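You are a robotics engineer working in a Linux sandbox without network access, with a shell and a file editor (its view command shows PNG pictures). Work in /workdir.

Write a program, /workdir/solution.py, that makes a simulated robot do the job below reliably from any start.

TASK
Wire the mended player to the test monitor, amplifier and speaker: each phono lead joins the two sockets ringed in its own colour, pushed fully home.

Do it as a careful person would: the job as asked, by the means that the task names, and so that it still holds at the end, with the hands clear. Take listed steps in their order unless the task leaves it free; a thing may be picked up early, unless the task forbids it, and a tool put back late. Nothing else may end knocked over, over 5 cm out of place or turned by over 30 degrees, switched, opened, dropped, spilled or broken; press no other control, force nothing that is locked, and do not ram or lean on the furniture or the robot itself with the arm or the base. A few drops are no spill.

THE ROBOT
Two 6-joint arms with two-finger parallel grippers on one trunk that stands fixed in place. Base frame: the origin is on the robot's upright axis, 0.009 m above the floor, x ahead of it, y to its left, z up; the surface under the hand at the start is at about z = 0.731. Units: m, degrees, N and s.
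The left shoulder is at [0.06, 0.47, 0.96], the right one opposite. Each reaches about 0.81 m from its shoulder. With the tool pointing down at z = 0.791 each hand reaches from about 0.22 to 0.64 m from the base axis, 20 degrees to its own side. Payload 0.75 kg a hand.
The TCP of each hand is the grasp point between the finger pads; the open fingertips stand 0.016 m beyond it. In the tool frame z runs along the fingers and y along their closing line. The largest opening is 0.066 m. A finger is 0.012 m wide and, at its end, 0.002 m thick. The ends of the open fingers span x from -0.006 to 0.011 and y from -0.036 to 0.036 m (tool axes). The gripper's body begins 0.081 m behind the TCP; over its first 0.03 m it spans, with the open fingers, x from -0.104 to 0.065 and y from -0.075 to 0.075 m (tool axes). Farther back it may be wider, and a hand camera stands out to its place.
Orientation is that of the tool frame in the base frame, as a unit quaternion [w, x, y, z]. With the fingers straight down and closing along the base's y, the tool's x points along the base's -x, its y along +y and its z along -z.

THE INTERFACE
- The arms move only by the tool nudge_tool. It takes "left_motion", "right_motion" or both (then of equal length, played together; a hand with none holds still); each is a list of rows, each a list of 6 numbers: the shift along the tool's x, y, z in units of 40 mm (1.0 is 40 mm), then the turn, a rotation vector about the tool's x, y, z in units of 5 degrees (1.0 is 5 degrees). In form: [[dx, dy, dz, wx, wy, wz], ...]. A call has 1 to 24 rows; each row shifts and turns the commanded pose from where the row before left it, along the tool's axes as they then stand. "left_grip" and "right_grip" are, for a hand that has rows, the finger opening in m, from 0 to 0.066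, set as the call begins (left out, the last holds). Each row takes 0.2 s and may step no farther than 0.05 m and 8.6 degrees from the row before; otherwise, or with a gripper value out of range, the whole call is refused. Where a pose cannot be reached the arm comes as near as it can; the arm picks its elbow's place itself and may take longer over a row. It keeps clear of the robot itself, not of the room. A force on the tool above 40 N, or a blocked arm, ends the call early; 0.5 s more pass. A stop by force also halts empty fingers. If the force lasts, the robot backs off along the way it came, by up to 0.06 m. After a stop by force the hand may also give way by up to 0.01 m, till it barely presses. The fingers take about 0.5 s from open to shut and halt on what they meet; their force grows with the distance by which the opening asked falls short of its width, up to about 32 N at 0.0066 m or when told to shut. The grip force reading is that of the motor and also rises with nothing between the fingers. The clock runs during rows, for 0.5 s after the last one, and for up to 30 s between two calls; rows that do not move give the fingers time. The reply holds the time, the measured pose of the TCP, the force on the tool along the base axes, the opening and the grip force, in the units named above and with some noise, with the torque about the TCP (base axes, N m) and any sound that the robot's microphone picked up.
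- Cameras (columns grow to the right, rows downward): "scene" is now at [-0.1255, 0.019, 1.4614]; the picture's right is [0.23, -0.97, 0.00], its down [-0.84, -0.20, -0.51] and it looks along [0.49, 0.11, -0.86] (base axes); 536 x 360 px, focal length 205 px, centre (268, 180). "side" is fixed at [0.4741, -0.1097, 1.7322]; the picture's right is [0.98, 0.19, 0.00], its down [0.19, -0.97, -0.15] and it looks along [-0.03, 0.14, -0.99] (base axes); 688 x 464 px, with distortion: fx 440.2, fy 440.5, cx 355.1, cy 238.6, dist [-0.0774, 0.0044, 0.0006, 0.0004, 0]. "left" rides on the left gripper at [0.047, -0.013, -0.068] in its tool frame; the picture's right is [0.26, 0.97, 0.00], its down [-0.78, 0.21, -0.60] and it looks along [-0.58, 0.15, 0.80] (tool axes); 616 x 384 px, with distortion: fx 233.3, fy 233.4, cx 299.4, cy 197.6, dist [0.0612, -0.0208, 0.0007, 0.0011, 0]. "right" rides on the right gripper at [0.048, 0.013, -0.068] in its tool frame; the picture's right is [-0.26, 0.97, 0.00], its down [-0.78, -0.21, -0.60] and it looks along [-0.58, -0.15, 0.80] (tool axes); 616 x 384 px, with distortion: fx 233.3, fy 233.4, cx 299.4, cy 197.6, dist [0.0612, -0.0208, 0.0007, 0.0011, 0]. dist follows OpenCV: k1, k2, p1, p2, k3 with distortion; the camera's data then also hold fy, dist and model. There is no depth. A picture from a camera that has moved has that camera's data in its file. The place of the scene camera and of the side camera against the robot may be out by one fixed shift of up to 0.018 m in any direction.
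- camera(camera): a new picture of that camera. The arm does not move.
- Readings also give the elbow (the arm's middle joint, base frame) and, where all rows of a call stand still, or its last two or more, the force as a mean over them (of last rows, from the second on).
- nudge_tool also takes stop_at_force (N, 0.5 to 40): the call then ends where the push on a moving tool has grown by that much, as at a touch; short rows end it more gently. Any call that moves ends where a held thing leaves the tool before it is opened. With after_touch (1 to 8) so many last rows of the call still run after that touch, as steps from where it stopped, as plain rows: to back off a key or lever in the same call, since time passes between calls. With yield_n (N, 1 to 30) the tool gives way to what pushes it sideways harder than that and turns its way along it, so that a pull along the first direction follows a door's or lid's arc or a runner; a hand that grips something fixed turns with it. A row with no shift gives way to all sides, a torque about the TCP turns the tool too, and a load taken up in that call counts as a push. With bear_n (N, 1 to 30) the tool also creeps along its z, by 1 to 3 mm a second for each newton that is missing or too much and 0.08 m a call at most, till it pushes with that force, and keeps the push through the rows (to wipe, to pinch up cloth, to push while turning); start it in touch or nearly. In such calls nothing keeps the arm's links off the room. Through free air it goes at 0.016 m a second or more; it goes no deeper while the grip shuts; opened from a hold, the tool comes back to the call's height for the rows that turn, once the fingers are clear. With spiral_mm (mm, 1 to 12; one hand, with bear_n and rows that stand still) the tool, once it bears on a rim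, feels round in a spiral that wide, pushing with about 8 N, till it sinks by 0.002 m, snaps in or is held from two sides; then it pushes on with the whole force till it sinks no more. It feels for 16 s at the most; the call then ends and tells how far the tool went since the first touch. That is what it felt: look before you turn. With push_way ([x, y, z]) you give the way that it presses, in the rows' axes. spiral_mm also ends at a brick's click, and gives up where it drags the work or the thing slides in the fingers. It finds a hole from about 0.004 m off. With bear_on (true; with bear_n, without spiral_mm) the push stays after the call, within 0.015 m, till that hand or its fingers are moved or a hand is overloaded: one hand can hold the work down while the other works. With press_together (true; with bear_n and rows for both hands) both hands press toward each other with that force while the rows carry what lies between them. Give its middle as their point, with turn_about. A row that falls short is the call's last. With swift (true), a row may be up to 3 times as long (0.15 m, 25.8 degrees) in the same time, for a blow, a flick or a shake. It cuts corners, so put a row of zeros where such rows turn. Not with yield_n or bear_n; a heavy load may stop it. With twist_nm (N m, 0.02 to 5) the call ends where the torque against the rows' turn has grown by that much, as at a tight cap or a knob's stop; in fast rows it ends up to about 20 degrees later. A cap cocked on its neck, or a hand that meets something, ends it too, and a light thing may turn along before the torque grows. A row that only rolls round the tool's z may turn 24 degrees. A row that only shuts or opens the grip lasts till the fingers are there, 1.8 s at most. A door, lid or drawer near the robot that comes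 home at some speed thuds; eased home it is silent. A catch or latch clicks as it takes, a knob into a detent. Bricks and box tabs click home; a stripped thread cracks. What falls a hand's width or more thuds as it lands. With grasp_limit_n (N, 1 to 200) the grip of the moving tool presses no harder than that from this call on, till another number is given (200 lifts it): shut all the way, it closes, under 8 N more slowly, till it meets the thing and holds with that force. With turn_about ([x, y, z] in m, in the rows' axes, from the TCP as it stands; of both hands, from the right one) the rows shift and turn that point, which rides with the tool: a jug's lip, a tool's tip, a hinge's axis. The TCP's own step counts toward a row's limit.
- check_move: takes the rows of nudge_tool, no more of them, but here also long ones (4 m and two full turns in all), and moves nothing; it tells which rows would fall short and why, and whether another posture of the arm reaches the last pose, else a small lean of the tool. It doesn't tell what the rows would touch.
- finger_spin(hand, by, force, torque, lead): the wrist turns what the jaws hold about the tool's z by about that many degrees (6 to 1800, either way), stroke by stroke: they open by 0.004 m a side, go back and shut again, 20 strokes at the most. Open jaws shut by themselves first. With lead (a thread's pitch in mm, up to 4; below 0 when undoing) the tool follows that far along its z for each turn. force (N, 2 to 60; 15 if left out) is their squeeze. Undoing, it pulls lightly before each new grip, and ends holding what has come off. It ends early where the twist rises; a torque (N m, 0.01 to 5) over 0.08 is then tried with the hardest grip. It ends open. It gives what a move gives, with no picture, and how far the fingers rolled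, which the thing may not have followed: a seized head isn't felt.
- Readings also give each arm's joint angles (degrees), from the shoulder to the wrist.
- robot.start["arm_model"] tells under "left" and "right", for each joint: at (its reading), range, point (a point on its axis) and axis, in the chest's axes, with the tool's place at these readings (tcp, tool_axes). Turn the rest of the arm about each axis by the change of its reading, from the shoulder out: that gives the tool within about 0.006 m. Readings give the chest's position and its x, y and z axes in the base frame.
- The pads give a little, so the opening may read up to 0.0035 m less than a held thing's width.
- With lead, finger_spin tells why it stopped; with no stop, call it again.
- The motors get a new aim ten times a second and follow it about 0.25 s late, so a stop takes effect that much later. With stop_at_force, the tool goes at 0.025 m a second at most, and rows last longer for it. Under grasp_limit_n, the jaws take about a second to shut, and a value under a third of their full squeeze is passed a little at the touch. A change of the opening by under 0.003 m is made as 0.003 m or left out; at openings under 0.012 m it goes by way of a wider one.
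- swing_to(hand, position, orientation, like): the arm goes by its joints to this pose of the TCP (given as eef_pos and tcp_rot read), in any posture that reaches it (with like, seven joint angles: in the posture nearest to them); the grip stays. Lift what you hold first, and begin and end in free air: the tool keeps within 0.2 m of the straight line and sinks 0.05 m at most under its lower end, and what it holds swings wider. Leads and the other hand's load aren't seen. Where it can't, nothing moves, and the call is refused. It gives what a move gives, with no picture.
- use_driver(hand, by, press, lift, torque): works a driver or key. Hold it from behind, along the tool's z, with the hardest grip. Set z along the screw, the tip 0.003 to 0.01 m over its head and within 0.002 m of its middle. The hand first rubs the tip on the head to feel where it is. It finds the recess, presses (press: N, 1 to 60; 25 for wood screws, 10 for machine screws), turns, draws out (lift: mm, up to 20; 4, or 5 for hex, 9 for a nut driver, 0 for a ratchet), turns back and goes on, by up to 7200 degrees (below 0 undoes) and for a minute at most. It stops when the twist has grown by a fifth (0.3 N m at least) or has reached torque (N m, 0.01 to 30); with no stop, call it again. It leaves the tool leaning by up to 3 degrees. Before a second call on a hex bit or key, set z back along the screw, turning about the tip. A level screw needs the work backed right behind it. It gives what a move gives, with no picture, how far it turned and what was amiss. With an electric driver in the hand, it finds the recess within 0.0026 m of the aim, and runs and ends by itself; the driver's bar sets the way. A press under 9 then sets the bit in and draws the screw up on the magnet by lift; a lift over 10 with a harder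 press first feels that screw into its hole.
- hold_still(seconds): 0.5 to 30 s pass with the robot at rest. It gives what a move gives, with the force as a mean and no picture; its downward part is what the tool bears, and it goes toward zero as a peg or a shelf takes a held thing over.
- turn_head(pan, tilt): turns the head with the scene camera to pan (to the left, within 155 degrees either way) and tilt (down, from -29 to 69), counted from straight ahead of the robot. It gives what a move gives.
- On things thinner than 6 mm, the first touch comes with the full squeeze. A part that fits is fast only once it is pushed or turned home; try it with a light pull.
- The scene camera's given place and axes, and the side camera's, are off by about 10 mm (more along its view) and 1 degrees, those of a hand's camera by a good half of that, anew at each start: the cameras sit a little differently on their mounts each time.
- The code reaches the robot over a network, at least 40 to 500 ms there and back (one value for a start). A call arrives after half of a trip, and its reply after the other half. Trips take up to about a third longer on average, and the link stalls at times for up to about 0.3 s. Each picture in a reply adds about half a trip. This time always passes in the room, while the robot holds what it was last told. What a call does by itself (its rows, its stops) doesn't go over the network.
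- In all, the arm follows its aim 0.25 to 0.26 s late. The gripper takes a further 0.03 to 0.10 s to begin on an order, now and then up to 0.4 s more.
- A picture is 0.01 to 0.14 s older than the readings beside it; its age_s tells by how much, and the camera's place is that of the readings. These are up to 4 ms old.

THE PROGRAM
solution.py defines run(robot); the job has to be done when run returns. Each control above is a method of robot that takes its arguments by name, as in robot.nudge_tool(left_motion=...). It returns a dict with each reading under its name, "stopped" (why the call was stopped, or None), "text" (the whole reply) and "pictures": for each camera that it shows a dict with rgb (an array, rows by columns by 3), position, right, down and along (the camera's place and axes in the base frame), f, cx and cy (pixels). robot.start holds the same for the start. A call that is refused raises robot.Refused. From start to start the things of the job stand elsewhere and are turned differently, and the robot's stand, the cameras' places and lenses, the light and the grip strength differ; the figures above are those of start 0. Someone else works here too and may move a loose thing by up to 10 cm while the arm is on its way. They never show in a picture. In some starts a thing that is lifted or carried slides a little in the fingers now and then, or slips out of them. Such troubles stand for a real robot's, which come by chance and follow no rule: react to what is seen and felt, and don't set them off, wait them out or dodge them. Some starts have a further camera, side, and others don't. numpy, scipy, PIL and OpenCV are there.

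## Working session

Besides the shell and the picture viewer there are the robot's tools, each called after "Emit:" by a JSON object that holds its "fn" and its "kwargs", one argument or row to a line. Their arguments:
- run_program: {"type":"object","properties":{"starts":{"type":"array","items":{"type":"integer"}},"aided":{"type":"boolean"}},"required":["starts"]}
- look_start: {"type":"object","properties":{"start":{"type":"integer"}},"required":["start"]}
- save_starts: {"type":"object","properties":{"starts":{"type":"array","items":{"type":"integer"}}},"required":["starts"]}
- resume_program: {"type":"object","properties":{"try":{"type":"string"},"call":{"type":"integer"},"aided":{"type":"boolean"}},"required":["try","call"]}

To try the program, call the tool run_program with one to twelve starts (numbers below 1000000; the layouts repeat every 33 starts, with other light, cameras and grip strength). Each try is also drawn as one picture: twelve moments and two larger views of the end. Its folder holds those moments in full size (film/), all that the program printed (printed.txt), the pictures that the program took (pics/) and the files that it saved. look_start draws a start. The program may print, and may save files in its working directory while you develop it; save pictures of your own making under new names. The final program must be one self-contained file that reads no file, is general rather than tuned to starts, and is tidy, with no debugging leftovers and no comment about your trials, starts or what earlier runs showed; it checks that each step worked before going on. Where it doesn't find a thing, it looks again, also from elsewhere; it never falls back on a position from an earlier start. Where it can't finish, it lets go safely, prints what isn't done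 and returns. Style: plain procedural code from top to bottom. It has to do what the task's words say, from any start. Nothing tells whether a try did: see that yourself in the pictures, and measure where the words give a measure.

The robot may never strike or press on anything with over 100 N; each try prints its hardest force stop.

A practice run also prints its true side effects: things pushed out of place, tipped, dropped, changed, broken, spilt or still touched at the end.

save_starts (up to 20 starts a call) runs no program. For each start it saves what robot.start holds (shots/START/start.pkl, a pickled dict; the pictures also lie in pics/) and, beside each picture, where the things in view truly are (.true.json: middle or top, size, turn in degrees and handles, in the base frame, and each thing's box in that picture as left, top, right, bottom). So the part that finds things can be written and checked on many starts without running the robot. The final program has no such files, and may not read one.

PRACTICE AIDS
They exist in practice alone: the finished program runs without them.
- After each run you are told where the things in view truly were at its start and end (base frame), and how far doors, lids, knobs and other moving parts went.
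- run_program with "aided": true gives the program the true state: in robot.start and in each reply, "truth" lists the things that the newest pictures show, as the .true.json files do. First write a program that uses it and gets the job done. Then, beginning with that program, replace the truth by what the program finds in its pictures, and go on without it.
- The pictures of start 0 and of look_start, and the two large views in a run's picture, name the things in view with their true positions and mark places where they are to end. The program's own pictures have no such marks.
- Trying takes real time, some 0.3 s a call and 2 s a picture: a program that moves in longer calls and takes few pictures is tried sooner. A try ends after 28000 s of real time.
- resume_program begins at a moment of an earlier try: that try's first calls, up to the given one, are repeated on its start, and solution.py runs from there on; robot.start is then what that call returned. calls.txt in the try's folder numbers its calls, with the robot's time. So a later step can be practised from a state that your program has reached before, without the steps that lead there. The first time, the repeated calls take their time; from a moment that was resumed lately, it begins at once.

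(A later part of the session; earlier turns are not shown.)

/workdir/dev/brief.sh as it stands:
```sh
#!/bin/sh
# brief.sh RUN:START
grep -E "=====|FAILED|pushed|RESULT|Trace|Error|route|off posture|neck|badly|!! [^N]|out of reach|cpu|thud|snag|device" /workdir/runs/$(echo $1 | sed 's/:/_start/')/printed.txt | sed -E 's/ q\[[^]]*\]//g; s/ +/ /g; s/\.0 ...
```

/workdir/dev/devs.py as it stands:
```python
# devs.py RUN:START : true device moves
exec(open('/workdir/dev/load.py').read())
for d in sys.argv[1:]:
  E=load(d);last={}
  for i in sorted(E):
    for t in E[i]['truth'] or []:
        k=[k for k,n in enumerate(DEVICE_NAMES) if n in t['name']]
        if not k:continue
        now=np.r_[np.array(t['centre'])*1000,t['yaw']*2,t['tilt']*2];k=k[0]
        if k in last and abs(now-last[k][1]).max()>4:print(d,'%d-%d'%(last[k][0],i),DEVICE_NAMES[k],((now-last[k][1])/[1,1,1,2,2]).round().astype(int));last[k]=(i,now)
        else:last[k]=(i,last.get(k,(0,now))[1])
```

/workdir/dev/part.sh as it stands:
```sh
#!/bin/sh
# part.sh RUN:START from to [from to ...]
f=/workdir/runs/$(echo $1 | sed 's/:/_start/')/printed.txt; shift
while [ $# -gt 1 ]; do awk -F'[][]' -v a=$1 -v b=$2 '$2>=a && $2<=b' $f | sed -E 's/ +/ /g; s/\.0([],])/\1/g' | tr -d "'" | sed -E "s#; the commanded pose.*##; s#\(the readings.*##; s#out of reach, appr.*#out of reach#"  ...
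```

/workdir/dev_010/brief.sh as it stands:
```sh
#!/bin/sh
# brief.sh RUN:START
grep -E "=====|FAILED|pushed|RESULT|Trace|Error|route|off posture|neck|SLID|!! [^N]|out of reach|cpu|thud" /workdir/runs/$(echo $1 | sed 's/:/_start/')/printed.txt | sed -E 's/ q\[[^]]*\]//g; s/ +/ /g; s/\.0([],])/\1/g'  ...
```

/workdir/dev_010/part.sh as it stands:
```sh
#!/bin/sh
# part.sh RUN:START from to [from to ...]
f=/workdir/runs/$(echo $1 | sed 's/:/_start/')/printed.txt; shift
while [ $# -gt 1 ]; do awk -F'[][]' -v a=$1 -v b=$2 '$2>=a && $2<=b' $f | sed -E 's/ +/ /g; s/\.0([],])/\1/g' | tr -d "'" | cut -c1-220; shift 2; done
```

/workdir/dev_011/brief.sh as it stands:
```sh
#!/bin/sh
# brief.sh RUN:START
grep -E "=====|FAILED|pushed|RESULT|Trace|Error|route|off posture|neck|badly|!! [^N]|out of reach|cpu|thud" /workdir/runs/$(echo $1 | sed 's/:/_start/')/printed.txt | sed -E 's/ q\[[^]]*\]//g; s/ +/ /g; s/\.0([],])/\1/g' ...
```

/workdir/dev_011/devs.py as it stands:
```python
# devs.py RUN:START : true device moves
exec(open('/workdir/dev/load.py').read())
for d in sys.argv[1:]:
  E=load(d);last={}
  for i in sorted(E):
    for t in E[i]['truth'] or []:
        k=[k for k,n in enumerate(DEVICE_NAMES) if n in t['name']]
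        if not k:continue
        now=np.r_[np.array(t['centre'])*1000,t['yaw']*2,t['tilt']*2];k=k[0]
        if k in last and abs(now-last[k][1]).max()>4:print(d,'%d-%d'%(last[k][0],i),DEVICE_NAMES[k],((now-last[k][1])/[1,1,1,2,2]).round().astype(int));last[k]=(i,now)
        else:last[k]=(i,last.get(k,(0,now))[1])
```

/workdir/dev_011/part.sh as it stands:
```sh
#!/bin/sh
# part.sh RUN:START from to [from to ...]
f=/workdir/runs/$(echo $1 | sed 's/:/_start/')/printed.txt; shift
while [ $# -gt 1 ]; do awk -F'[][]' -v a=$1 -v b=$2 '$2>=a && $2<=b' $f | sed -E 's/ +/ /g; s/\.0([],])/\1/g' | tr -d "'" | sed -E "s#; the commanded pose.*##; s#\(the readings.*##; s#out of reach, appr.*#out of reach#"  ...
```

```bash
cd /workdir && cat dev/p3_plugs.py
```

```text
# --------------------------------------------------------------- the plugs

# A plug is given by the centre of its coloured barrel and the axis along which its pin points.
BARREL_RADIUS, BARREL_HALF, NECK_RADIUS, PIN_TIP = 0.0062, 0.012, 0.0043, 0.030
CHAMFER = 0.0006
# How far the middle of the barrel stands from the ring when the plug is home.
SEATED = 0.019
# Finger openings for looking and for going round a plug.
WIDE, AJAR = 0.066, 0.028
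# The least and the most that the opening reads on a barrel, and the most on a cord.
EMPTY, OVERFULL, BARE_CORD = 0.0085, 0.0135, 0.004
FINGERTIP = np.array([0.004, 0, 0.016])
MAT_CORNER, MAT_STEP = np.array([0.1, -0.6]), 0.002


def finger_points(opening):
    """Corners of the two fingers in the tool frame."""
    corners = np.array([[-0.001, 0, 0.016], [0.009, 0, 0.016], [-0.001, 0.002, 0.016], [0.009, 0.002, 0.016],
                        [-0.013, 0.004, -0.015], [-0.002, 0.003, -0.015], [0.016, 0.016, -0.015],
                        [-0.025, 0.006, -0.05], [-0.025, 0.025, -0.05], [-0.013, 0.006, -0.05], [0.028, 0.03, -0.05]])
    return (corners + [0, opening / 2, 0]) * np.array([[[1, 1, 1]], [[1, -1, 1]]])


def visible(view):
    """1 where the hand's own fingers hide nothing. The far one can't hide a plug that they hold."""
    if "visible" not in view:
        mount = ARM[view["hand"]]["mount"]
        mask = np.zeros(view["rgb"].shape[:2], np.uint8)
        mask[3:-3, 3:-3] = 1
        for finger, side in zip(pixels(view, mount, finger_points(view["opening"])), (1, -1)):
            if view["opening"] > 0.016 or side * mount[0][1] > 0.004:
                cv2.fillConvexPoly(mask, cv2.convexHull(np.int32(finger.round())), 0)
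        view["visible"] = mask
    return view["visible"]


def colour_image(view, colour):
    """The strength of a colour, whether in light or shade."""
    if colour not in view:
        view[colour] = strength(view["rgb"], colour) / (cv2.GaussianBlur(view["rgb"], (0, 0), 0.7).max(2) + 0.2)
    return view[colour]


def barrel_outline(eye, centre, axis):
    """Points round the barrel's colour as seen from the eye, and the outline's direction there."""
    ahead = (eye - centre) @ axis
    outward = eye - centre - ahead * axis
    frame = np.array([unit(outward), np.cross(axis, unit(outward)), axis])
    limb = np.arccos(min(BARREL_RADIUS / length(outward), 0.9))
    points, ways = [], []
    for end in (1, -1):
        for run in np.linspace(-0.8, 0.8, 9):
            points.append([BARREL_RADIUS * np.cos(limb), end * BARREL_RADIUS * np.sin(limb), run * BARREL_HALF])
            ways.append([0, 0, -end])
        radius, inset = (NECK_RADIUS, 0) if end * ahead > BARREL_HALF else (BARREL_RADIUS, CHAMFER)
        for angle in limb * np.linspace(-0.7, 0.7, 7):
            points.append([radius * np.cos(angle), radius * np.sin(angle), end * (BARREL_HALF - inset)])
            ways.append([-end * np.sin(angle), end * np.cos(angle), 0])
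    return centre + points @ frame, ways @ frame


def fit_plug(shots, plug, spread, reaches=(0.003, 0.002, 0.001)):
    """A plug fitted to its barrel's edges in (view, camera) pairs, with the share of the edges that fit.

    The spread tells how far it may shift ahead, to the left and up, how far it may swing to the left
    and up, and how much its halo may change: the pixels by which its colour bleeds outward."""
    frame = plug_frame(plug["axis"])

    def pose(x):
        return plug["centre"] + x[:3] @ frame, unit(np.r_[1, x[3:5]] @ frame)

    def misfit(x):
        return plug["halo"] + x[5] + np.concatenate([
            ((pixels(view, camera, barrel_outline(camera[0], *pose(x))[0]) - found) * normals).sum(1)[usable]
            for (view, camera), (found, normals, usable) in zip(shots, edges)])

    x = np.zeros(6)
    for reach in reaches:
        edges, in_sight = [], 0
        for view, camera in shots:
            points, ways = barrel_outline(camera[0], *pose(x))
            outline = pixels(view, camera, points)
            normals = unit(pixels(view, camera, points + 1e-4 * ways) - outline)[:, ::-1] * [1, -1]
            clear = sample(visible(view), outline + np.multiply.outer([0, 2], normals)).min(0) > 0
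            found, steepness = find_edges(colour_image(view, plug["colour"]).clip(-0.1, 0.3), outline, normals,
                                          max(round(reach * view["lens"][0, 0] / length(plug["centre"] - camera[0])), 3))
            edges.append((find_edges(view["rgb"], found, normals, 2)[0], normals, clear & (steepness > 0.05)))
            in_sight += max(clear.sum(), 20)
        x = least_squares(lambda x: np.r_[misfit(x), 0.5 * x / spread], x,
                          loss="soft_l1", f_scale=0.5, x_scale="jac", max_nfev=8).x
    return dict(plug, centre=pose(x)[0], axis=pose(x)[1], halo=plug["halo"] + x[5],
                share=np.sum(abs(misfit(x)) < 0.9) / in_sight * (abs(plug["halo"] + x[5]) < 1.3))


def plug_frame(axis):
    """Rows: ahead, left and up for a plug with this axis."""
    left = unit(np.cross(UP, axis))
    return np.array([axis, left, np.cross(axis, left)])


def gap_to_devices(points):
    """Level distance from the devices, which count as reaching back without end."""
    gaps = []
    for (x, y, yaw), width in zip(BENCH["devices"], DEVICE_WIDTH):
        local = (points - [x, y, 0]) @ about("z", yaw)
        gaps.append(np.hypot(np.maximum(-local[..., 0], 0), np.maximum(abs(local[..., 1]) - width / 2 - 0.02, 0)))
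    return np.min(gaps, 0)


def mat_grid(height):
    """Points over the free part of the bench, at this height above it."""
    x, y = MAT_CORNER[:, None, None] + MAT_STEP * np.mgrid[:280, :600]
    return np.stack([x, y, 0 * x + BENCH["table"] + height], -1)


def thin_image(view, colour, size=41):
    """The strength of a colour in things that are less than so many pixels wide."""
    return cv2.morphologyEx(colour_image(view, colour).clip(0), cv2.MORPH_TOPHAT, np.ones((size, size)))


def leads_image(view):
    """1 where a picture shows any lead."""
    if "leads" not in view:
        view["leads"] = np.float32(np.max([thin_image(view, colour) for colour in COLOURS], 0) > 0.1) * visible(view)
    return view["leads"]


def behind_seated(eye, colour, point):
    """Whether a plug of this colour that is in its socket lies on the line of sight to the point."""
    seats = [socket_pose(socket) for socket in BENCH["filled"] if SOCKET_COLOUR[socket] == colour]
    return any(length(np.cross(place - SEATED * direction(yaw) - eye, unit(point - eye))) < 0.013 for place, yaw in seats)


def probe(image, view, plug, offsets):
    """An image's values at points ahead of, left of and above the middle of a lying plug."""
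    points = plug["centre"] + np.array(offsets) @ plug_frame(plug["axis"])
    return sample(image, pixels(view, camera_pose(view), points)[None])[0]


def tail_score(view, plug):
    """How well a black sleeve and a cord show behind the barrel; below 0 if there is no sleeve."""
    light = probe(view["rgb"], view, plug, [[0.007, 0, 0], [-0.007, 0, 0], [-0.016, 0, 0.002], [-0.019, 0, 0.002]])
    barrel, sleeve = light.max(1).clip(0.01, 1).reshape(2, 2).sum(1)
    cord = probe(colour_image(view, plug["colour"]), view, plug,
                 list(itertools.product((-0.034, -0.04), np.linspace(-0.006, 0.006, 7), [-0.001])))
    return (0.75 - sleeve / barrel) * (0.2 + 5 * cord.reshape(2, -1).max(1).clip(0, 0.2).mean())


def colour_of(view, plug):
    """The colour of a barrel, if it has one. Glare makes any of them look a little white."""
    tints = [probe(colour_image(view, colour), view, plug, [[0.007, 0, 0], [-0.007, 0, 0]]).mean()
             - 0.2 * (colour == "white") for colour in COLOURS]
    return COLOURS[np.argmax(tints)] if max(tints) > 0.03 else None


def find_plugs(view, colours):
    """The plugs of these colours that lie on the bench in this picture."""
    camera, grid = camera_pose(view), mat_grid(BARREL_RADIUS)
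    spots = pixels(view, camera, grid)
    in_sight = sample(visible(view), spots) * (gap_to_devices(grid) > 0.004) * (unit(camera[0] - grid)[..., 2] > 0.4)
    frames = np.array([plug_frame(direction(heading)) for heading in np.radians(np.arange(0, 360, 6))])
    cross = np.array([[0.007, 0, 0], [-0.007, 0, 0], [0, 0.01, 0], [0, -0.01, 0]])
    sleeve = np.array([[-0.016, 0, 0.002], [-0.019, 0, 0.002]])
    sides = list(itertools.product(np.linspace(-0.012, 0.009, 8), (-0.015, -0.012, 0.012, 0.015), [-0.002]))
    plugs = []
    for colour in colours:
        thick = cv2.erode(sample(thin_image(view, colour), spots) * in_sight, np.ones((3, 3)))
        thick = cv2.GaussianBlur(thick.clip(0, 0.4), (0, 0), 2.5)
        for spot in grid[(thick > 0.05) & (thick == cv2.dilate(thick, np.ones((7, 7))))]:
            tints = sample(colour_image(view, colour), pixels(view, camera, spot + cross @ frames))
            light = sample(view["rgb"], pixels(view, camera, spot + sleeve @ frames)).max(2)
            scores = tints.clip(0, 0.3) @ [1, 1, -1, -1] - light.clip(0, 1).sum(1)
            plug = fit_plug([(view, camera)], dict(colour=colour, centre=spot, axis=frames[scores.argmax(), 0], halo=0),
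                            [0.01, 0.01, 0.0002, 0.5, 0.005, 0.03])
            plug = max(plug, dict(plug, axis=-plug["axis"]), key=lambda plug: tail_score(view, plug))
            red, green, _ = probe(view["rgb"], view, plug, cross[2:]).T
            if (plug["share"] > 0.6 and tail_score(view, plug) > 0.02 and any(green > 1.1 * red)
                    and colour_of(view, plug) == colour and not behind_seated(camera[0], colour, plug["centre"])
                    and probe(visible(view), view, plug, [*cross[:2], sleeve[0]]).all()):
                doubt = length(plug["centre"] - camera[0]) - 0.3 * (plug["share"] + tail_score(view, plug))
                plugs.append(dict(plug, doubt=doubt, crowded=min(6 * probe(leads_image(view), view, plug, sides).mean(), 1)))
    return plugs


def fit_socket(shots, socket, place):
    """Fit a ring to what shows of its outline past the fingers and a plug, in (view, plug) pairs.

    Gives its place and the number of edge points that fit in the worst view."""
    yaw = socket_pose(socket)[1]
    frame = plug_frame(direction(yaw))
    turn = np.linspace(0, 2 * np.pi, 48, endpoint=False)
    circle = np.c_[0 * turn, np.cos(turn), np.sin(turn)] @ frame
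    cameras, masks = [camera_pose(view) for view, _ in shots], []
    for (view, (centre, axis)), camera in zip(shots, cameras):
        body = np.vstack([centre + run * axis + radius * circle for run, radius in (
            (-0.04, 0.003), (-BARREL_HALF, BARREL_RADIUS), (BARREL_HALF, BARREL_RADIUS), (PIN_TIP, 0.002))])
        mask = np.ones(view["rgb"].shape[:2], np.uint8)
        for shape in (pixels(view, camera, body), *pixels(view, ARM[view["hand"]]["mount"], finger_points(view["opening"]))):
            cv2.fillConvexPoly(mask, cv2.convexHull(np.int32(shape.round())), 0)
        masks.append(cv2.erode(mask, np.ones((5, 5))))

    def outline(x, view, camera, more=0.0):
        return pixels(view, camera, place + x[:3] @ frame + (RING_RADIUS + x[3] + more) * circle)

    def misfits(x):
        return [((outline(x, view, camera) - found) * normals).sum(1)[usable]
                for (view, _), camera, (found, normals, usable) in zip(shots, cameras, edges)]

    x = np.zeros(4)
    for reach in (6, 4, 3):
        edges = []
        for (view, _), camera, mask in zip(shots, cameras, masks):
            points = outline(x, view, camera)
            normals = unit(outline(x, view, camera, 0.001) - points)
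            found, steepness = find_edges(colour_image(view, SOCKET_COLOUR[socket]).clip(-0.1, 0.4), points, normals, reach)
            edges.append((find_edges(strength(view["rgb"], SOCKET_COLOUR[socket]), found, normals, 2)[0], normals,
                          (sample(mask, np.array([points, found])).min(0) > 0) & (steepness > 0.04)))
        x = least_squares(lambda x: np.concatenate(misfits(x) + [x / [0.004, 0.004, 0.002, 0.0003]]),
                          x, loss="soft_l1", f_scale=0.4, x_scale="jac", max_nfev=10).x
    return place + x[:3] @ frame, min(np.sum(abs(misfit) < 0.7) for misfit in misfits(x))


# ------------------------------------------------------ the bench from above

def top_view(views):
    """Several pictures blended into one of the mat, with a pixel for each point of its grid."""
    grid = mat_grid(0.003)
    total, weights = 0 * grid, 1e-6
    for view in views:
        camera = camera_pose(view)
        spots, steepness = pixels(view, camera, grid), unit(camera[0] - grid)[..., 2]
        weight = (sample(visible(view), spots) * (steepness > 0.3) * steepness ** 4)[..., None]
        total, weights = total + weight * sample(view["rgb"], spots), weights + weight
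    return dict(rgb=np.float32(total / weights))


def sample_top(image, points):
    return sample(image, (points[..., 1::-1] - MAT_CORNER[::-1]) / MAT_STEP)


def follow_devices(top):
    """Note where a device has been shifted or turned, from the line where its front meets the green mat."""
    red, green, _ = cv2.split(top["rgb"])
    mat = np.where(green > 0.01, (10 * (green - red) / (green + red + 0.1)).clip(0, 1), np.nan)
    shifts, turns = np.mgrid[-0.11:0.03:0.001, -0.35:0.351:0.0175].reshape(2, -1)
    for device, width in zip(BENCH["devices"], DEVICE_WIDTH):
        poses = device + np.outer(shifts, direction(device[2])) + np.outer(turns, UP)
        along = np.outer(np.linspace(-0.42, 0.42, 30), [0, width, 0])
        lines = np.array([sample_top(mat, poses[:, None] + (along + [RING_PROUD + depth, 0, 0]) @ about("z", -poses[:, 2]))
                          for depth in (-0.006, -0.002, 0.002, 0.006, 0.012, 0.02)])
        scores = np.nansum(lines[:2].mean(0) - lines[2:].max(0), 1) / len(along)
        best = scores.argmax()
        if scores[best] > 0.35 and abs(shifts[best]) + abs(turns[best]) * width / 2 > 0.006:
            DEBUG("device", width, shifts[best] * 1000, turns[best] * 57.3, scores[best])
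            device[:] = poses[best]


def cord_entry(top, plug):
    """Follow a plug's cord. Gives the place where it runs under a device, or None, and the free length."""
    image = thin_image(top, plug["colour"], 9).clip(0, 0.3)
    point, heading = plug["centre"] - 0.03 * plug["axis"], heading_of(-plug["axis"])
    turns, unseen = np.radians(np.arange(-30, 31, 5)), 0
    for run in np.arange(0.03, 0.3, 0.005):
        if gap_to_devices(point) < 0.001:
            return point, run
        ahead = point + np.outer([0.004, 0.008, 0.012], [1, 0, 0]) @ about("z", -heading - turns)
        scores = sample_top(image, ahead).mean(1) * (1 - 0.3 * turns ** 2)
        unseen = 0 if scores.max() > 0.04 else unseen + 1
        if unseen > 3:
            break
        heading += 0 if unseen else turns[scores.argmax()]
        point = point + 0.005 * direction(heading)
    return None, 0.4
```

```bash
cd /workdir && cat dev/p2_vision.py
```

```text
# ---------------------------------------------------------------- pictures

# The bench from left to right: each device's place along the row, its width and its height.
DEVICE_NAMES = ("monitor", "player", "amplifier", "speaker")
DEVICE_PLACE = np.array([0.235, 0.0, -0.255, -0.450])
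DEVICE_WIDTH = np.array([0.170, 0.260, 0.220, 0.130])
DEVICE_HEIGHT = np.array([0.193, 0.069, 0.087, 0.203])
COLOURS = ("yellow", "white", "red", "blue")
# The sockets: colour, device and distance to the left of the middle of its front.
SOCKET_COLOUR = ("yellow", "yellow", "white", "red", "white", "red", "blue", "blue")
SOCKET_DEVICE = np.array([0, 1, 1, 1, 2, 2, 2, 3])
SOCKET_OFFSET = np.array([-0.035, 0.075, -0.015, -0.075, 0.070, 0.010, -0.070, 0.010])
SOCKET_HEIGHT, RING_RADIUS, RING_PROUD = 0.037, 0.0115, 0.0025
BENCH = {}


def take_picture(robot, hand):
    """A hand camera's picture, scaled to the brightness of the mat, with the arm's readings."""
    arm = ARM[hand]
    picture = robot.camera(camera=hand)["pictures"][hand]
    rgb = picture["rgb"].astype(np.float32)
    red, green, blue = cv2.split(rgb)
    mat = (green > 1.15 * red) & (green > 0.95 * blue) & (green > 45)
    axes = picture_axes(picture) @ arm["given_mount"][1].T
    return dict(hand=hand, joints=arm["joints"], opening=arm["opening"], axes=axes,
                tcp=picture["position"] - axes @ arm["given_mount"][0],
                rgb=rgb / np.median(green[mat] if mat.mean() > 0.02 else green),
                lens=np.array([[picture["f"], 0, picture["cx"]],
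                               [0, picture.get("fy", picture["f"]), picture["cy"]], [0, 0, 1.0]]),
                distortion=np.array(picture.get("dist", np.zeros(5)), float))


def picture_axes(picture):
    return from_rotvec(to_rotvec(np.c_[picture["right"], picture["down"], picture["along"]]))


def camera_pose(view):
    arm = ARM[view["hand"]]
    tcp, axes = corrected(view["hand"], arm["errors"], view["joints"], view["tcp"], view["axes"])
    return tcp + axes @ arm["mount"][0], axes @ arm["mount"][1]


def pixels(view, camera, points):
    """Where points appear to a camera whose position and axes are given in the same frame."""
    x, y, z = np.moveaxis((points - camera[0]) @ camera[1], -1, 0)
    x, y = x / np.maximum(z, 1e-3), y / np.maximum(z, 1e-3)
    k1, k2, p1, p2, k3 = view["distortion"]
    r2 = np.minimum(x * x + y * y, 3)
    gain = 1 + r2 * (k1 + r2 * (k2 + r2 * k3)) + np.clip(2 * p1 * y + 2 * p2 * x, -0.1, 0.1)
    return np.stack([x * gain + p2 * r2, y * gain + p1 * r2], -1) @ view["lens"][:2, :2] + view["lens"][:2, 2]


def rays(view, points):
    """Lines of sight through these pixels, in the camera's axes."""
    flat = cv2.undistortPointsIter(points[:, None], view["lens"], view["distortion"], None, None, (3, 20, 1e-6))
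    return np.c_[flat[:, 0], np.ones(len(points))]


def sample(image, points):
    return cv2.remap(image, points.astype(np.float32), None, cv2.INTER_LINEAR, borderMode=cv2.BORDER_REPLICATE)


def strength(rgb, colour):
    """How strongly each pixel shows this colour: about 1 on a well-lit plug or ring, 0 on the mat."""
    red, green, blue = cv2.split(cv2.GaussianBlur(rgb, (0, 0), 0.7))
    if colour == "yellow":
        return np.minimum(red, 1.15 * green) - 1.5 * blue
    if colour == "red":
        return red - 1.6 * np.maximum(green, blue)
    if colour == "blue":
        return 1.5 * (blue - 0.5 * red - 0.7 * green)
    grey = np.minimum(np.minimum(red, green), 1.25 * blue)
    return 0.6 * (grey - 2 * np.maximum(green - red, 0) - 0.7 * np.maximum(red - 1.35 * blue, 0)) - 0.15


def find_edges(image, points, normals, reach):
    """The steepest fall (or change of colour) along each normal: its place and its steepness."""
    steps = np.arange(-reach, reach + 0.01, 0.25)
    fall = -np.diff(sample(image, points[:, None] + normals[:, None] * steps[:, None]), axis=1)
    if fall.ndim == 3:
        fall = length(fall)
    near_peak = abs(np.arange(fall.shape[1]) - fall.argmax(1)[:, None]) < 10
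    weights = np.maximum(fall - 0.4 * fall.max(1)[:, None], 1e-9) * near_peak
    return points + normals * (weights @ (steps[1:] - 0.125) / weights.sum(1))[:, None], 4 * fall.max(1)


# ------------------------------------------- the cameras against the fingers

def finger_outline(opening):
    """Points on the fingertips' outline in the tool frame, and the outline's direction there."""
    edges = (([-0.001, 0, 0.016], [0.369, -0.103, 1], np.linspace(-0.035, -0.002, 14)),
             ([-0.001, 0, 0.016], [1, 0, 0], np.linspace(0.0015, 0.008, 8)),
             ([0.0086, 0.0018, 0.016], [0.21, 0.427, -1], np.linspace(0.002, 0.022, 12)))
    points = np.vstack([corner + np.outer(run, way) for corner, way, run in edges]) + [0, opening / 2, 0]
    ways = np.vstack([np.tile(way, (len(run), 1)) for _, way, run in edges])
    return np.vstack([points, points * [1, -1, 1]]), np.vstack([ways, ways * [-1, 1, -1]])


def fit_mount(hand, views):
    """Find where the camera really sits on the hand from the outline of the black fingers."""
    view, (position, axes) = views[0], ARM[hand]["given_mount"]
    image = cv2.GaussianBlur(np.mean([np.minimum(v["rgb"][..., 1], 1) for v in views], 0), (0, 0), 0.8)
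    points, ways = finger_outline(view["opening"])

    def mount(change):
        return position + change[:3], from_rotvec(change[3:]) @ axes

    normals = unit(pixels(view, (position, axes), points + 1e-4 * ways) - pixels(view, (position, axes), points))
    normals = normals[:, ::-1] * [1, -1]
    shifts = np.array(list(itertools.product(np.arange(-0.015, 0.0151, 0.0015), repeat=3)))
    outlines = pixels(view, (position, axes), points - shifts[:, None])
    contrast = (sample(image, outlines + 4 * normals) - sample(image, outlines - 4 * normals)).mean(1)
    change = np.r_[shifts[np.argmax(contrast - 100 * length(shifts) ** 2)], 0, 0, 0]
    for reach in (6, 4, 3, 3):
        found, _ = find_edges(-image, pixels(view, mount(change), points), normals, reach)
        change = least_squares(
            lambda x: np.r_[((pixels(view, mount(x), points) - found) * normals).sum(1), x[3:] / 0.01],
            change, loss="cauchy", f_scale=reach / 6, x_scale="jac").x
    ARM[hand]["mount"] = mount(change)


# ------------------------------------------------------------- the sockets

def ellipse_points(ellipse):
    """Points round an OpenCV ellipse, their normals and the matrix that maps it to the unit circle."""
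    turn = np.linspace(0, 2 * np.pi, 48, endpoint=False)
    circle = np.c_[np.cos(turn), np.sin(turn)]
    shape = about("z", np.radians(ellipse[2]))[:2, :2] * np.array(ellipse[1]) / 2
    return ellipse[0] + circle @ shape.T, unit(circle @ np.linalg.inv(shape)), np.linalg.inv(shape)


def ring_outline(image, contour):
    """The exact outline of a blob if it is an ellipse with a dark middle."""
    if len(contour) < 20 or cv2.contourArea(contour, True) > -30:
        return None
    ellipse = cv2.fitEllipse(contour)
    short, long = sorted(ellipse[1])
    if not (short > 6 and long < 150 and abs(4 * cv2.contourArea(contour) / (np.pi * short * long) - 1) < 0.05):
        return None
    found, _ = find_edges(image, *ellipse_points(ellipse)[:2], 3)
    ellipse = cv2.fitEllipse(found.astype(np.float32))
    points, _, to_circle = ellipse_points(ellipse)
    spokes = found - ellipse[0]
    scatter = np.std(length(spokes) * (1 - 1 / length(spokes @ to_circle.T)))
    middle, band = sample(image, ellipse[0] + np.multiply.outer([0, 0.6], spokes))
    return points[::4] if scatter < 0.13 + 0.003 * long and middle[0] < 0.9 * np.percentile(band, 30) else None


def find_rings(view):
    """The coloured socket rings in a picture, as lines of sight to their outlines."""
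    rings = []
    for colour in COLOURS:
        image, middles = strength(view["rgb"], colour), []
        for level in (0.9, 0.65, 0.45, 0.3, 0.2, 0.12):
            for contour in cv2.findContours(np.uint8(image > level), cv2.RETR_LIST, cv2.CHAIN_APPROX_NONE)[0]:
                outline = ring_outline(image, contour)
                if outline is not None and all(length(outline.mean(0) - middle) > 5 for middle in middles):
                    middles.append(outline.mean(0))
                    rings.append(dict(colour=colour, view=view, rays=rays(view, outline)))
    return rings


def ring_position(ring):
    """A ring's rough place, from its direction and apparent size."""
    position, axes = camera_pose(ring["view"])
    sights = unit(ring["rays"])
    spread = np.sqrt(2 * np.linalg.eigvalsh(np.cov(sights.T, bias=True))[-1])
    return position + axes @ unit(sights.mean(0)) * RING_RADIUS / spread


def ring_misfit(position, axes, sights, centre, yaw):
    """How far lines of sight pass from the outline of upright rings, in milliradians."""
    normal = np.stack([np.cos(yaw), np.sin(yaw), 0 * yaw], -1)[..., None, :]
    sights = sights @ np.swapaxes(axes, -1, -2)
    toward = (centre - position)[..., None, :]
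    facing = np.maximum((sights * normal).sum(-1, keepdims=True), 0.02)
    depth = (toward * normal).sum(-1, keepdims=True) / facing
    spokes = depth * sights - toward
    slope = (unit(spokes) - normal * (unit(spokes) * sights).sum(-1, keepdims=True) / facing) @ axes[..., :2]
    return 1000 * (length(spokes) - RING_RADIUS) / length(slope * depth)


def socket_places(devices, height):
    x, y, yaw = devices[SOCKET_DEVICE].T
    return np.c_[x - SOCKET_OFFSET * np.sin(yaw), y + SOCKET_OFFSET * np.cos(yaw), np.full(len(x), height)]


def socket_pose(socket):
    return socket_places(BENCH["devices"], BENCH["height"])[socket], BENCH["devices"][SOCKET_DEVICE[socket], 2]


def match_rings(rings, places, tolerance):
    """Pairs of a ring and the socket of its colour that lies within the tolerance."""
    pairs = []
    for ring in rings:
        distances = length(places - ring_position(ring)) + (np.array(SOCKET_COLOUR) != ring["colour"])
        if distances.min() < tolerance:
            pairs.append((ring, distances.argmin()))
    return pairs


def guess_bench(rings):
    """Place a straight row of devices where it explains the most rings."""
    row = np.c_[np.zeros(4), DEVICE_PLACE, np.zeros(4)]
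    guesses = [(row + (ring_position(ring) - place) * [1, 1, 0], ring_position(ring)[2])
               for ring in rings for place, colour in zip(socket_places(row, 0), SOCKET_COLOUR)
               if colour == ring["colour"]]
    BENCH["devices"], BENCH["height"] = max(guesses, key=lambda guess: sum(
        len(match_rings(rings, socket_places(*guess), tolerance)) for tolerance in (0.04, 0.07)))


def calibrate(rings, tolerance):
    """Fit the devices' places and both arms' joint offsets to all the rings seen. Gives the matches."""
    pairs = match_rings(rings, socket_places(BENCH["devices"], BENCH["height"]), tolerance)
    seen = {hand: [np.array(column) for column in zip(*[
        (ring["view"]["joints"], ring["view"]["tcp"], ring["view"]["axes"], ring["rays"], socket)
        for ring, socket in pairs if ring["view"]["hand"] == hand])] for hand in HANDS}
    arm_spread = np.r_[np.radians([1, 1, 1, 2.5, 2.5, 2.5]), 0.002, 0.002, 0.002, 0.01, 0.01, 0.01]
    row_spread = np.array([[0.02, 0.02, 0.15], [1, 1, 1], [0.002, 0.002, 0.005], [0.02, 0.02, 0.15]])

    def misfit(x, exact):
        devices, arms = x[:12].reshape(4, 3), x[13:].reshape(2, -1)
        in_row = (devices - devices[1]) @ about("z", devices[1, 2]) - np.outer(DEVICE_PLACE, [0, 1, 0])
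        parts = [arms / arm_spread, in_row / row_spread]
        for hand, arm in zip(HANDS, arms):
            if seen[hand]:
                joints, tcp, axes, sights, sockets = seen[hand]
                tcp, axes = corrected(hand, arm, joints, tcp, axes)
                position, axes = tcp + axes @ ARM[hand]["mount"][0], axes @ ARM[hand]["mount"][1]
                centres = socket_places(devices, x[12])[sockets]
                if exact:
                    parts.append(ring_misfit(position, axes, sights, centres, devices[SOCKET_DEVICE[sockets], 2]) / 4)
                else:
                    parts.append(200 * (unit((centres - position)[:, None] @ axes)[:, 0] - unit(sights.mean(1))))
        return np.concatenate([part.ravel() for part in parts])

    x = np.concatenate([BENCH["devices"].ravel(), [BENCH["height"]]] + [ARM[hand]["errors"] for hand in HANDS])
    for exact in (False, True):
        x = least_squares(misfit, x, args=(exact,), loss="soft_l1", f_scale=2, x_scale="jac", max_nfev=30).x
    BENCH.update(devices=x[:12].reshape(4, 3), height=x[12], table=x[12] - SOCKET_HEIGHT)
    for hand, arm in zip(HANDS, x[13:].reshape(2, -1)):
        ARM[hand]["errors"] = arm
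    DEBUG("calibrate", len(rings), len(pairs), np.sqrt(np.mean(misfit(x, True)[36:] ** 2)))
    return pairs
```

```bash
cd /workdir && sh dev/brief.sh 013:11 150; echo; sh dev/brief.sh 013:21 150
```

```text
[64] ===== left 30/20/10 c1.5 (yellow, [434, -41], -108) -> DRAW
[109] device 0.26 -16.0 6.017 0.5
[130] ===== right 43/0/0 c0.0 (red, [423, -157], 71) -> right 43/None/0 c0.7 5
[186] pushed 24 3.71 20.13 [-18.2 2.3 -2.2] home
[201] ===== left 0/180/0 c0.6 (yellow, [415, 38], -118) -> left 0/180/0 c0.0 (yellow, [356, 163], -90)
[244] ===== left -20/-20/10 c1.9 (white, [442, 122], -88) -> left -20/0/0 c0.0 (white, [336, 57], 30)
[276] ===== left 15/0/0 c0.0 (white, [403, 115], -46) -> left 15/0/0 c0.1 (white, [328, -6], 0)
[306] ===== left 43/0/0 c0.0 (yellow, [347, 143], -11) -> left 43/None/0 c0.7 0
[357] pushed 29 4.271 25.371 [-17.6 -8.1 -2.7] home
[388] ===== left 35/0/0 c0.0 (yellow, [391, -38], -76) -> left 35/None/0 c0.6 1
[476] !! stopped in row 3 (left hand): the arm was blocked; the commanded pose is now the measured one [stopped in row 3 (left hand): the arm was bloc
[476] pushed 54 23.931 20.803 [-1. 1. -0.5] stuck
[486] device 0.26 -5.0 -6.016 0.889
[486] device 0.22 5.0 1.003 0.423
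[491] device 0.22 -3.0 -2.005 0.46
[491] ===== right 30/180/0 c0.0 (blue, [422, -120], 149) -> right 30/180/0 c0.0 (blue, [359, -220], 90)
[515] ===== right 43/-30/0 c1.8 (red, [464, -170], 71) -> right 43/None/0 c0.7 3
[570] pushed 29 -0.544 15.483 [-19.8 -5.8 2.9] home
[580] ===== right 43/0/0 c0.0 (blue, [344, -122], 132) -> right 43/None/12 c1.1 7
[625] pushed 18 4.007 14.387 [-8.3 0.5 -6.1] home
[630] !! None ["right hand out of reach, approached as far as the arm can: row 3 (row 3: the arm cant take that pose from this posture; short by 0.011
[635] ===== right 43/-15/0 c0.2 (blue, [374, -296], 149) -> right 43/None/0 c0.8 6
[690] pushed 22 6.912 17.84 [-12.6 1.7 -3.8] home
[699] ===== right 35/15/0 c0.9 (white, [343, -14], -42) -> right 35/None/0 c1.1 4
[747] pushed 24 2.481 16.108 [-17.1 0.5 -0.9] home
[762] ===== right 27/0/0 c0.0 (white, [386, 8], 64) -> right 27/None/24 c1.8 2
[819] pushed 27 1.91 10.7 [-19.8 -11.2 5.6] home
[849] ===== left -20/-20/0 c0.3 (yellow, [478, 105], -147) -> left -20/0/0 c0.0 (yellow, [292, 106], -90)
[878] device 0.22 -3.0 -5.014 0.387
[883] device 0.22 5.0 5.014 0.472
[966] RESULT {5: home, 0: home, 3: home, 7: home, 6: home, 4: home, 2: home}
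[966] cpu 131.195

[61] ===== right 0/0/0 c0.0 (red, [333, -125], 114) -> DRAW
[111] device 0.22 -14.0 -6.016 0.608
[132] ===== left 15/20/10 c1.6 (white, [403, 24], -108) -> left 15/0/0 c0.0 (white, [320, 84], 30)
[182] ===== left 35/15/0 c0.2 (white, [361, 37], -105) -> left 35/None/0 c1.4 2
[252] pushed 41 2.775 20.974 [-22.3 -1.2 1.2] home
[275] ===== right 0/180/0 c0.0 (red, [312, -296], 178) -> right 0/180/0 c0.0 (red, [288, -374], -90)
[320] ===== left 0/180/0 c0.0 (white, [356, 44], 121) -> left 0/180/0 c0.0 (white, [302, 106], 90)
[354] ===== right 43/0/0 c0.0 (red, [288, -374], -94) -> right 43/None/0 c0.7 5
[398] pushed 23 1.05 13.776 [-15.9 -3.9 0.1] home
[429] ===== right 35/30/0 c0.7 (blue, [286, -196], 69) -> right 35/None/0 c0.6 6
[493] pushed 28 17.917 14.727 [-17.4 2. -3.1] missed
[504] device 0.22 -2.0 6.017 0.615
[525] ===== right 43/200/0 c0.3 (yellow, [247, -48], -64) -> right 43/180/0 c0.6 (yellow, [344, 123], -90)
[569] ===== left 43/-30/0 c0.7 (yellow, [287, -28], -64) -> left 43/None/0 c0.7 0
[625] pushed 20 -0.474 18.564 [-17.7 -1.5 -4. ] home
[648] ===== right 35/0/0 c0.0 (red, [365, -29], -14) -> right 35/None/0 c0.6 3
[712] pushed 41 2.704 18.504 [-24.1 -5.7 0.5] home
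[743] ===== right 35/-15/0 c0.7 (white, [314, 117], 114) -> right 35/None/0 c0.6 4
[796] pushed 24 -1.228 15.368 [-17.6 1.9 -3. ] home
[827] ===== left 35/15/0 c0.4 (yellow, [360, 128], -87) -> left 35/None/0 c0.6 1
[890] pushed 22 -1.841 14.09 [-10.7 -6.1 -5.5] home
[913] ===== right -20/-20/10 c1.2 (blue, [246, -180], 68) -> right -20/0/0 c0.0 (blue, [296, -254], 90)
[928] !! None ["right hand out of reach, approached as far as the arm can: row 1 (row 1: the arm cant take that pose from this posture; short by 0.0 m
[930] off posture [ 53.9 21.7 95.9 -0.1 63. -36. ] [ 54.5 24.5 88.7 0. 66.7 -35.5]
[933] off posture [ 39.7 4.1 121.3 0.1 54.6 -50.2] [ 41.1 7.2 115.2 0. 57.7 -48.9]
[934] device 0.26 -11.0 5.014 0.512
[934] ===== right 43/15/0 c0.2 (blue, [305, -240], 67) -> right 43/None/-12 c1.0 7
[935] !! None ["right hand out of reach, approached as far as the arm can: row 9 (row 9: the arm cant take that pose from this posture; short by 0.003
[979] pushed 14 -1.316 13.94 [-10.7 4.3 -7.4] home
[984] !! stopped in row 18 (right hand): the arm was blocked (upper arm on something outside); the commanded pose is now the measured one [the right u
[985] !! stopped in row 4 (right hand): the arm was blocked (upper arm on something outside); the commanded pose is now the measured one [the right up
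[986] !! stopped in row 3 (right hand): the arm was blocked (upper arm on something outside); the commanded pose is now the measured one [the right up
[997] neck 4.9
[1008] !! stopped in row 5 (right hand): the force on the tool passed its limit at 41 N (the readings are from after the stop); the commanded pose is 
[1008] pushed 9 -2.248 12.461 [-3.4 -1.6 5. ] stuck
[1068] neck 1.8
[1077] neck 5.3
[1083] !! stopped in row 5 (right hand): the force on the tool passed its limit at 40 N (the readings are from after the stop); the commanded pose is 
[1083] pushed 4 -0.282 5.164 [ 0.1 -1.3 3.8] stuck
[1100] neck 1.4
[1106] neck 2.1
[1112] neck 4.2
[1123] !! stopped in row 3 (right hand): the held thing left the tool; the commanded pose is now the measured one [hardest press of base, trunk or arm
[1123] pushed 9 3.08 13.954 [1.5 0.1 0.2] stuck
[1143] RESULT {2: home, 5: home, 0: home, 3: home, 4: home, 1: home, 7: home, 6: stuck}
[1143] cpu 149.302
```

```bash
cd /workdir && sh dev/part.sh 013:11 385 492 845 970; cat dev/show.py; cat tmp/t18.py
```

```text
[388] scan 6 of 6 b(341,-120,126 u0.28) w(343,-15,-39 c1.0) r(464,-170,72) b(422,-120,149) y(391,-38,-76) w(338,30,21 c0.8)
[388] ===== left 35/0/0 c0.0 q[-52 49 82 -41 21 59] (yellow, [391, -38], -76) -> left 35/None/0 c0.6 q[-53 42 89 49 43 -99] 1
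[390] look 0 [ 0.2 -2.4 -0. ] 6.239 [ 2. 0.8 -5.3] 0.812 0.812 0.784
[392] look 0 [-0.1 0.1 0. ] 6.277 [-0. 0.1 -0.8] 0.625 0.734 0.875
[395] look 0 [ 1.7 -4.1 -2.7] 3.529 [-0.2 -0. -0.4] 0.406 0.469 1.212
[402] shut 11.1 [-1.6 2.3 13.8] [ 1.3 -1.2 3. ]
[404] held [-0.2 1. -0.6] [-3.1 -3.3 -5.1] 0.565 1.146 7
[413] ring [ 7. -6.5 0.9] 6 1
[415] ring [ -0.1 -15.2 1.3] 48 2
[417] held [ 0.5 0.2 -0. ] [0.8 0.5 1.5] 0.609 1.278 7
[420] ring [ 2.5 -15.5 -0.6] 0
[476] !! stopped in row 3 (left hand): the arm was blocked
[476] pushed 54 23.931 20.803 [-1. 1. -0.5] stuck
[480] socket 1 [ 0.2 12.4 1.6] 23 proud -10.376 0.185 TRUE [ -9.9 -11.8 -26.5] tilt 69
[486] device 0.26 -5.0 -6.016 0.889
[486] device 0.22 5.0 1.003 0.423
[491] device 0.22 -3.0 -2.005 0.46
[491] scan 5 of 5 b(342,-120,127 u0.28) r(465,-171,72) b(422,-120,149 u0.11) w(343,-14,-42) w(337,30,22 c0.9)
[491] ===== right 30/180/0 c0.0 q[ 56 47 84 -38 54 111] (blue, [422, -120], 149) -> right 30/180/0 c0.0 q[ 50 44 91 -20 70 151] (blue, [359, -220], 90)
[845] socket 0 [-1.8 0.2 0.1] 28 proud 0.3 0.781 TRUE [-0.1 -0.3 -0.5] tilt 90
[845] check 0 -50 home
[849] scan 1 of 1 y(478,105,-147 u0.03)
[849] ===== left -20/-20/0 c0.3 q[-48 50 75 24 47 104] (yellow, [478, 105], -147) -> left -20/0/0 c0.0 q[-62 47 81 10 70 23] (yellow, [292, 106], -90)
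[851] look 0 [-3.1 0.9 1.8] 7.967 [-4.2 7.9 1.3] 0.875 0.875 0.89
[853] look 0 [-0.2 0. 0.8] 8.767 [0. 0.3 2.7] 0.812 0.844 0.912
[856] look 0 [-0.1 0.2 0.6] 9.343 [ 0.1 -0.3 -0.1] 0.969 0.698 0.737
[857] shut 11.1 [-0.2 -0.6 4. ] [-0. -0.1 -0.6]
[859] held [ 1.1 -0.3 0.4] [ 0.2 0.1 -0.6] 0.708 0.419 7
[878] device 0.22 -3.0 -5.014 0.387
[883] device 0.22 5.0 5.014 0.472
[899] scan 0 of 1 
[901] socket 0 [-0. 0. 0.6] 27 proud 0.536 0.75 TRUE [-0.1 -0.3 -0.5] tilt 90
[901] check 0 -50 home
[903] check 1 -50 empty
[905] socket 2 [ 0.1 1.9 -0.1] 25 proud 0.102 0.312 TRUE [-0.7 0.2 -0.5] tilt 90
[905] check 2 -50 None
[905] check 2 45 None
[907] socket 2 [-0.9 1. -0. ] 21 proud -0.526 0.219 TRUE [-0.7 0.2 -0.5] tilt 90
[907] check 2 0 None
[911] socket 3 [-0.1 -0.5 0.7] 29 proud 0.046 0.75 TRUE [-0.9 -0.1 -0.5] tilt 91
[911] check 3 -50 home
[913] socket 4 [-2.2 0.1 0.2] 28 proud -1.135 0.781 TRUE [ 0.7 0.4 -0.5] tilt 91
[913] check 4 -50 home
[915] socket 5 [ 1.6 -0.4 0.4] 29 proud -0.001 0.781 TRUE [ 0.5 0.1 -0.5] tilt 91
[915] check 5 -50 home
[917] socket 6 [1.6 0.8 0.4] 26 proud -0.811 0.75 TRUE [-0.5 -0.1 -0.5] tilt 91
[917] check 6 -50 home
[919] socket 7 [ 0. -0.1 0.2] 28 proud -0.681 0.781 TRUE [ 1.1 1.1 -0.5] tilt 90
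[919] check 7 -50 home
[945] scan 0 of 1 
[947] socket 7 [0.1 0.1 0.2] 28 proud -0.496 0.781 TRUE [ 1.1 1.1 -0.5] tilt 90
[947] check 7 -50 home
[949] socket 6 [0.3 0.3 0.5] 25 proud -0.241 0.781 TRUE [-0.5 -0.1 -0.5] tilt 91
[949] check 6 -50 home
[951] socket 5 [-1.4 -0.1 0.2] 25 proud 0.214 0.781 TRUE [ 0.5 0.1 -0.5] tilt 91
[951] check 5 -50 home
[953] socket 4 [-1.6 -0.7 0. ] 28 proud -0.878 0.75 TRUE [ 0.7 0.4 -0.5] tilt 91
[953] check 4 -50 home
[955] socket 3 [-0.1 -0.2 0.9] 28 proud 0.068 0.75 TRUE [-0.9 -0.1 -0.5] tilt 91
[955] check 3 -50 home
[959] socket 2 [-0.1 2.2 -0. ] 28 proud -0.636 0.375 TRUE [-0.7 0.2 -0.5] tilt 90
[959] check 2 -50 None
[959] check 2 45 None
[961] socket 2 [-2. 1.3 0.7] 27 proud -0.764 0.219 TRUE [-0.7 0.2 -0.5] tilt 90
[961] check 2 0 None
[963] check 1 -50 empty
[965] socket 0 [0.1 0.3 0.6] 27 proud 0.751 0.781 TRUE [-0.1 -0.3 -0.5] tilt 90
[965] check 0 -50 home
[966] RESULT {5: home, 0: home, 3: home, 7: home, 6: home, 4: home, 2: home}
[966] cpu 131.195
# show.py RUN:START cols size|0 zoom ids...  -> tmp/a.png (upright crops round the grip; size 0 = whole picture); a-b gives a range
exec(open('/workdir/dev/load.py').read())
if os.path.exists('tmp/a.png'):os.remove('tmp/a.png')
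E=load(sys.argv[1]);size=int(sys.argv[3]);zoom=float(sys.argv[4]);L=[]
for a in sys.argv[5:]:
    if ':' in a:E=load(a);continue
    lo,hi=map(int,(a.split('-')*2)[:2])
    for i in [i for i in E if lo<=i<=hi] or [min(E,key=lambda i:abs(i-lo))]:
        v=use(E[i])
        if size:L.append(crop(v,None,size,zoom))
        else:
            im=cv2.resize(v['raw'][::-1,::-1][100:],None,fx=zoom,fy=zoom,interpolation=cv2.INTER_AREA);cv2.putText(im,f"{i} {v['hand']}",(3,12),0,0.45,(255,255,0),1);L.append(im)
grid(L,int(sys.argv[2]),'tmp/a.png')
exec(open('/workdir/dev/load.py').read());exec(open('/workdir/dev/cases.py').read());np.set_printoptions(precision=1)
for d,lean,s,V,g in cases(sys.argv[1:]):
    D=np.array([e['depth']-.011 for e in g])*1000;Z=np.array([e['aside'][2] for e in g])*1000;S=[e['snapped'] for e in g]
    k=S.index(True) if any(S) else int(np.argmax(np.diff(D)))+1
    print(d,g[0]['call'],s,'OK' if any(S) else 'no',' '.join('%.0f/%.0f/%.0fN'%(D[i],Z[i],g[i]['est']) for i in range(max(k-4,0),min(k+2,len(g)))))
```

```bash
cd /workdir && sh dev/part.sh 013:21 425 505 925 1012; python3 dev/devs.py 013:11 013:21
```

```text
[429] scan 6 of 6 b(246,-179,69) y(287,-29,-65) b(286,-196,69) w(300,106,141) r(365,-28,-13) y(248,-48,-65)
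[429] ===== right 35/30/0 c0.7 q[ 32 25 134 -98 -32 38] (blue, [286, -196], 69) -> right 35/None/0 c0.6 q[ 47 20 131 105 -30 -55] 6
[432] look 1 [ 0.8 1. -0.1] 6.088 [-0. -0. -1.8] 0.938 0.906 0.041
[434] look 1 [ 0. -1.1 1. ] 7.13 [-0.5 0.2 -0.4] 1.0 0.984 -0.048
[438] look 0 [-0. 0. -0.] 7.127 [-0. 0. 0.5] 0.906 0.958 -0.106
[439] shut 10.9 [1.5 1.6 0.6] [-1. -0.8 -0.4]
[441] held [ 1.1 1.3 -4.2] [1.5 0.4 2.1] 0.95 -0.516 7
[457] ring [-0.2 -0.3 0.8] 48 3
[460] held [-0.1 -0.3 0.2] [-1.5 -0.3 -2. ] 0.952 -0.355 1
[462] ring [ 1.9 -0.6 -0.7] 0
[493] pushed 28 17.917 14.727 [-17.4 2. -3.1] missed
[495] held [ 1.3 -1.2 1.8] [-0.2 -0. -0.3] 0.714 0.139 7
[498] socket 6 [0. 0. 0.] 0 proud 0.0 0.0 TRUE [-3.5 1.2 -0.5] tilt 92
[504] device 0.22 -2.0 6.017 0.615
[928] !! None ["right hand out of reach
[930] off posture [ 53.9 21.7 95.9 -0.1 63. -36. ] [ 54.5 24.5 88.7 0. 66.7 -35.5]
[933] off posture [ 39.7 4.1 121.3 0.1 54.6 -50.2] [ 41.1 7.2 115.2 0. 57.7 -48.9]
[934] device 0.26 -11.0 5.014 0.512
[934] scan 1 of 1 b(305,-240,67)
[934] ===== right 43/15/0 c0.2 q[ 21 26 143 -73 -39 15] (blue, [305, -240], 67) -> right 43/None/-12 c1.0 q[ 38 20 142 89 -41 -44] 7
[935] !! None ["right hand out of reach
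[937] look 1 [0.5 0.4 0.4] 6.552 [-0.8 0.3 -1.1] 0.938 0.938 -0.239
[939] look 1 [-0.3 -0.9 0.6] 7.141 [ 0.2 -0.1 0.1] 0.875 0.922 -0.373
[942] look 0 [-0.1 -0.1 0.1] 7.275 [ 0.2 -0.1 0.7] 0.875 0.875 -0.597
[943] shut 10.9 [1.7 1.3 2.7] [-0.2 -0.6 0.4]
[945] held [-0.3 0.3 0. ] [0.4 0.9 0.4] 0.9 -0.694 1
[958] ring [-1.1 0.5 0.3] 48 2
[961] held [0.4 0. 0.2] [-0.5 0.1 -0.5] 0.95 0.132 1
[963] ring [ 0.7 -0.2 -0.9] 0
[977] !! None [heard: snap]
[979] pushed 14 -1.316 13.94 [-10.7 4.3 -7.4] home
[983] socket 7 [-2.4 0.9 0.1] 22 proud 2.362 0.625 TRUE [ 1. 0.2 -0.5] tilt 92
[984] !! stopped in row 18 (right hand): the arm was blocked (upper arm on something outside)
[985] !! stopped in row 4 (right hand): the arm was blocked (upper arm on something outside)
[986] !! stopped in row 3 (right hand): the arm was blocked (upper arm on something outside)
[986] check 7 -50 None
[987] !! None [the right upper arm leant on something, up to 11 N, hardest press of base, trunk or arm so far: 46 N]
[988] !! None [hardest press of base, trunk or arm so far: 46 N]
[989] socket 7 [2.3 1. 0.8] 27 proud 1.906 0.781 TRUE [ 1. 0.2 -0.5] tilt 92
[989] check 7 45 home
[989] check 6 -50 None
[990] !! None [hardest press of base, trunk or arm so far: 46 N]
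[991] socket 6 [1.5 1.9 0.6] 31 proud 4.118 0.938 TRUE [-3.4 -0.8 -0.5] tilt 91
[991] check 6 45 stuck
[992] !! None [hardest press of base, trunk or arm so far: 46 N]
[993] !! None [hardest press of base, trunk or arm so far: 46 N]
[994] !! None [hardest press of base, trunk or arm so far: 46 N]
[995] !! None [hardest press of base, trunk or arm so far: 46 N]
[996] !! None [hardest press of base, trunk or arm so far: 46 N]
[997] !! None [hardest press of base, trunk or arm so far: 46 N]
[997] neck 4.9
[999] !! None [hardest press of base, trunk or arm so far: 46 N]
[1000] !! None [hardest press of base, trunk or arm so far: 46 N]
[1001] !! None [hardest press of base, trunk or arm so far: 46 N]
[1002] !! None [hardest press of base, trunk or arm so far: 46 N]
[1003] !! None [hardest press of base, trunk or arm so far: 46 N]
[1004] !! None [hardest press of base, trunk or arm so far: 46 N]
[1005] !! None [hardest press of base, trunk or arm so far: 46 N]
[1006] !! None [hardest press of base, trunk or arm so far: 46 N]
[1007] !! None [hardest press of base, trunk or arm so far: 46 N]
[1008] !! stopped in row 5 (right hand): the force on the tool passed its limit at 41 N 
[1008] pushed 9 -2.248 12.461 [-3.4 -1.6 5. ] stuck
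[1009] !! None [hardest press of base, trunk or arm so far: 46 N]
[1010] !! None [hardest press of base, trunk or arm so far: 46 N]
[1011] !! None [hardest press of base, trunk or arm so far: 46 N]
[1012] !! None [hardest press of base, trunk or arm so far: 46 N]
013:11 76-107 player [-14  -8   0   5   0]
013:11 420-480 player [15  6  0 -6  0]
013:21 72-109 amplifier [-12   8  -1  -5   0]
013:21 462-495 amplifier [12 -7  0  6  0]
013:21 923-932 player [-9 -8  0  5  0]
```

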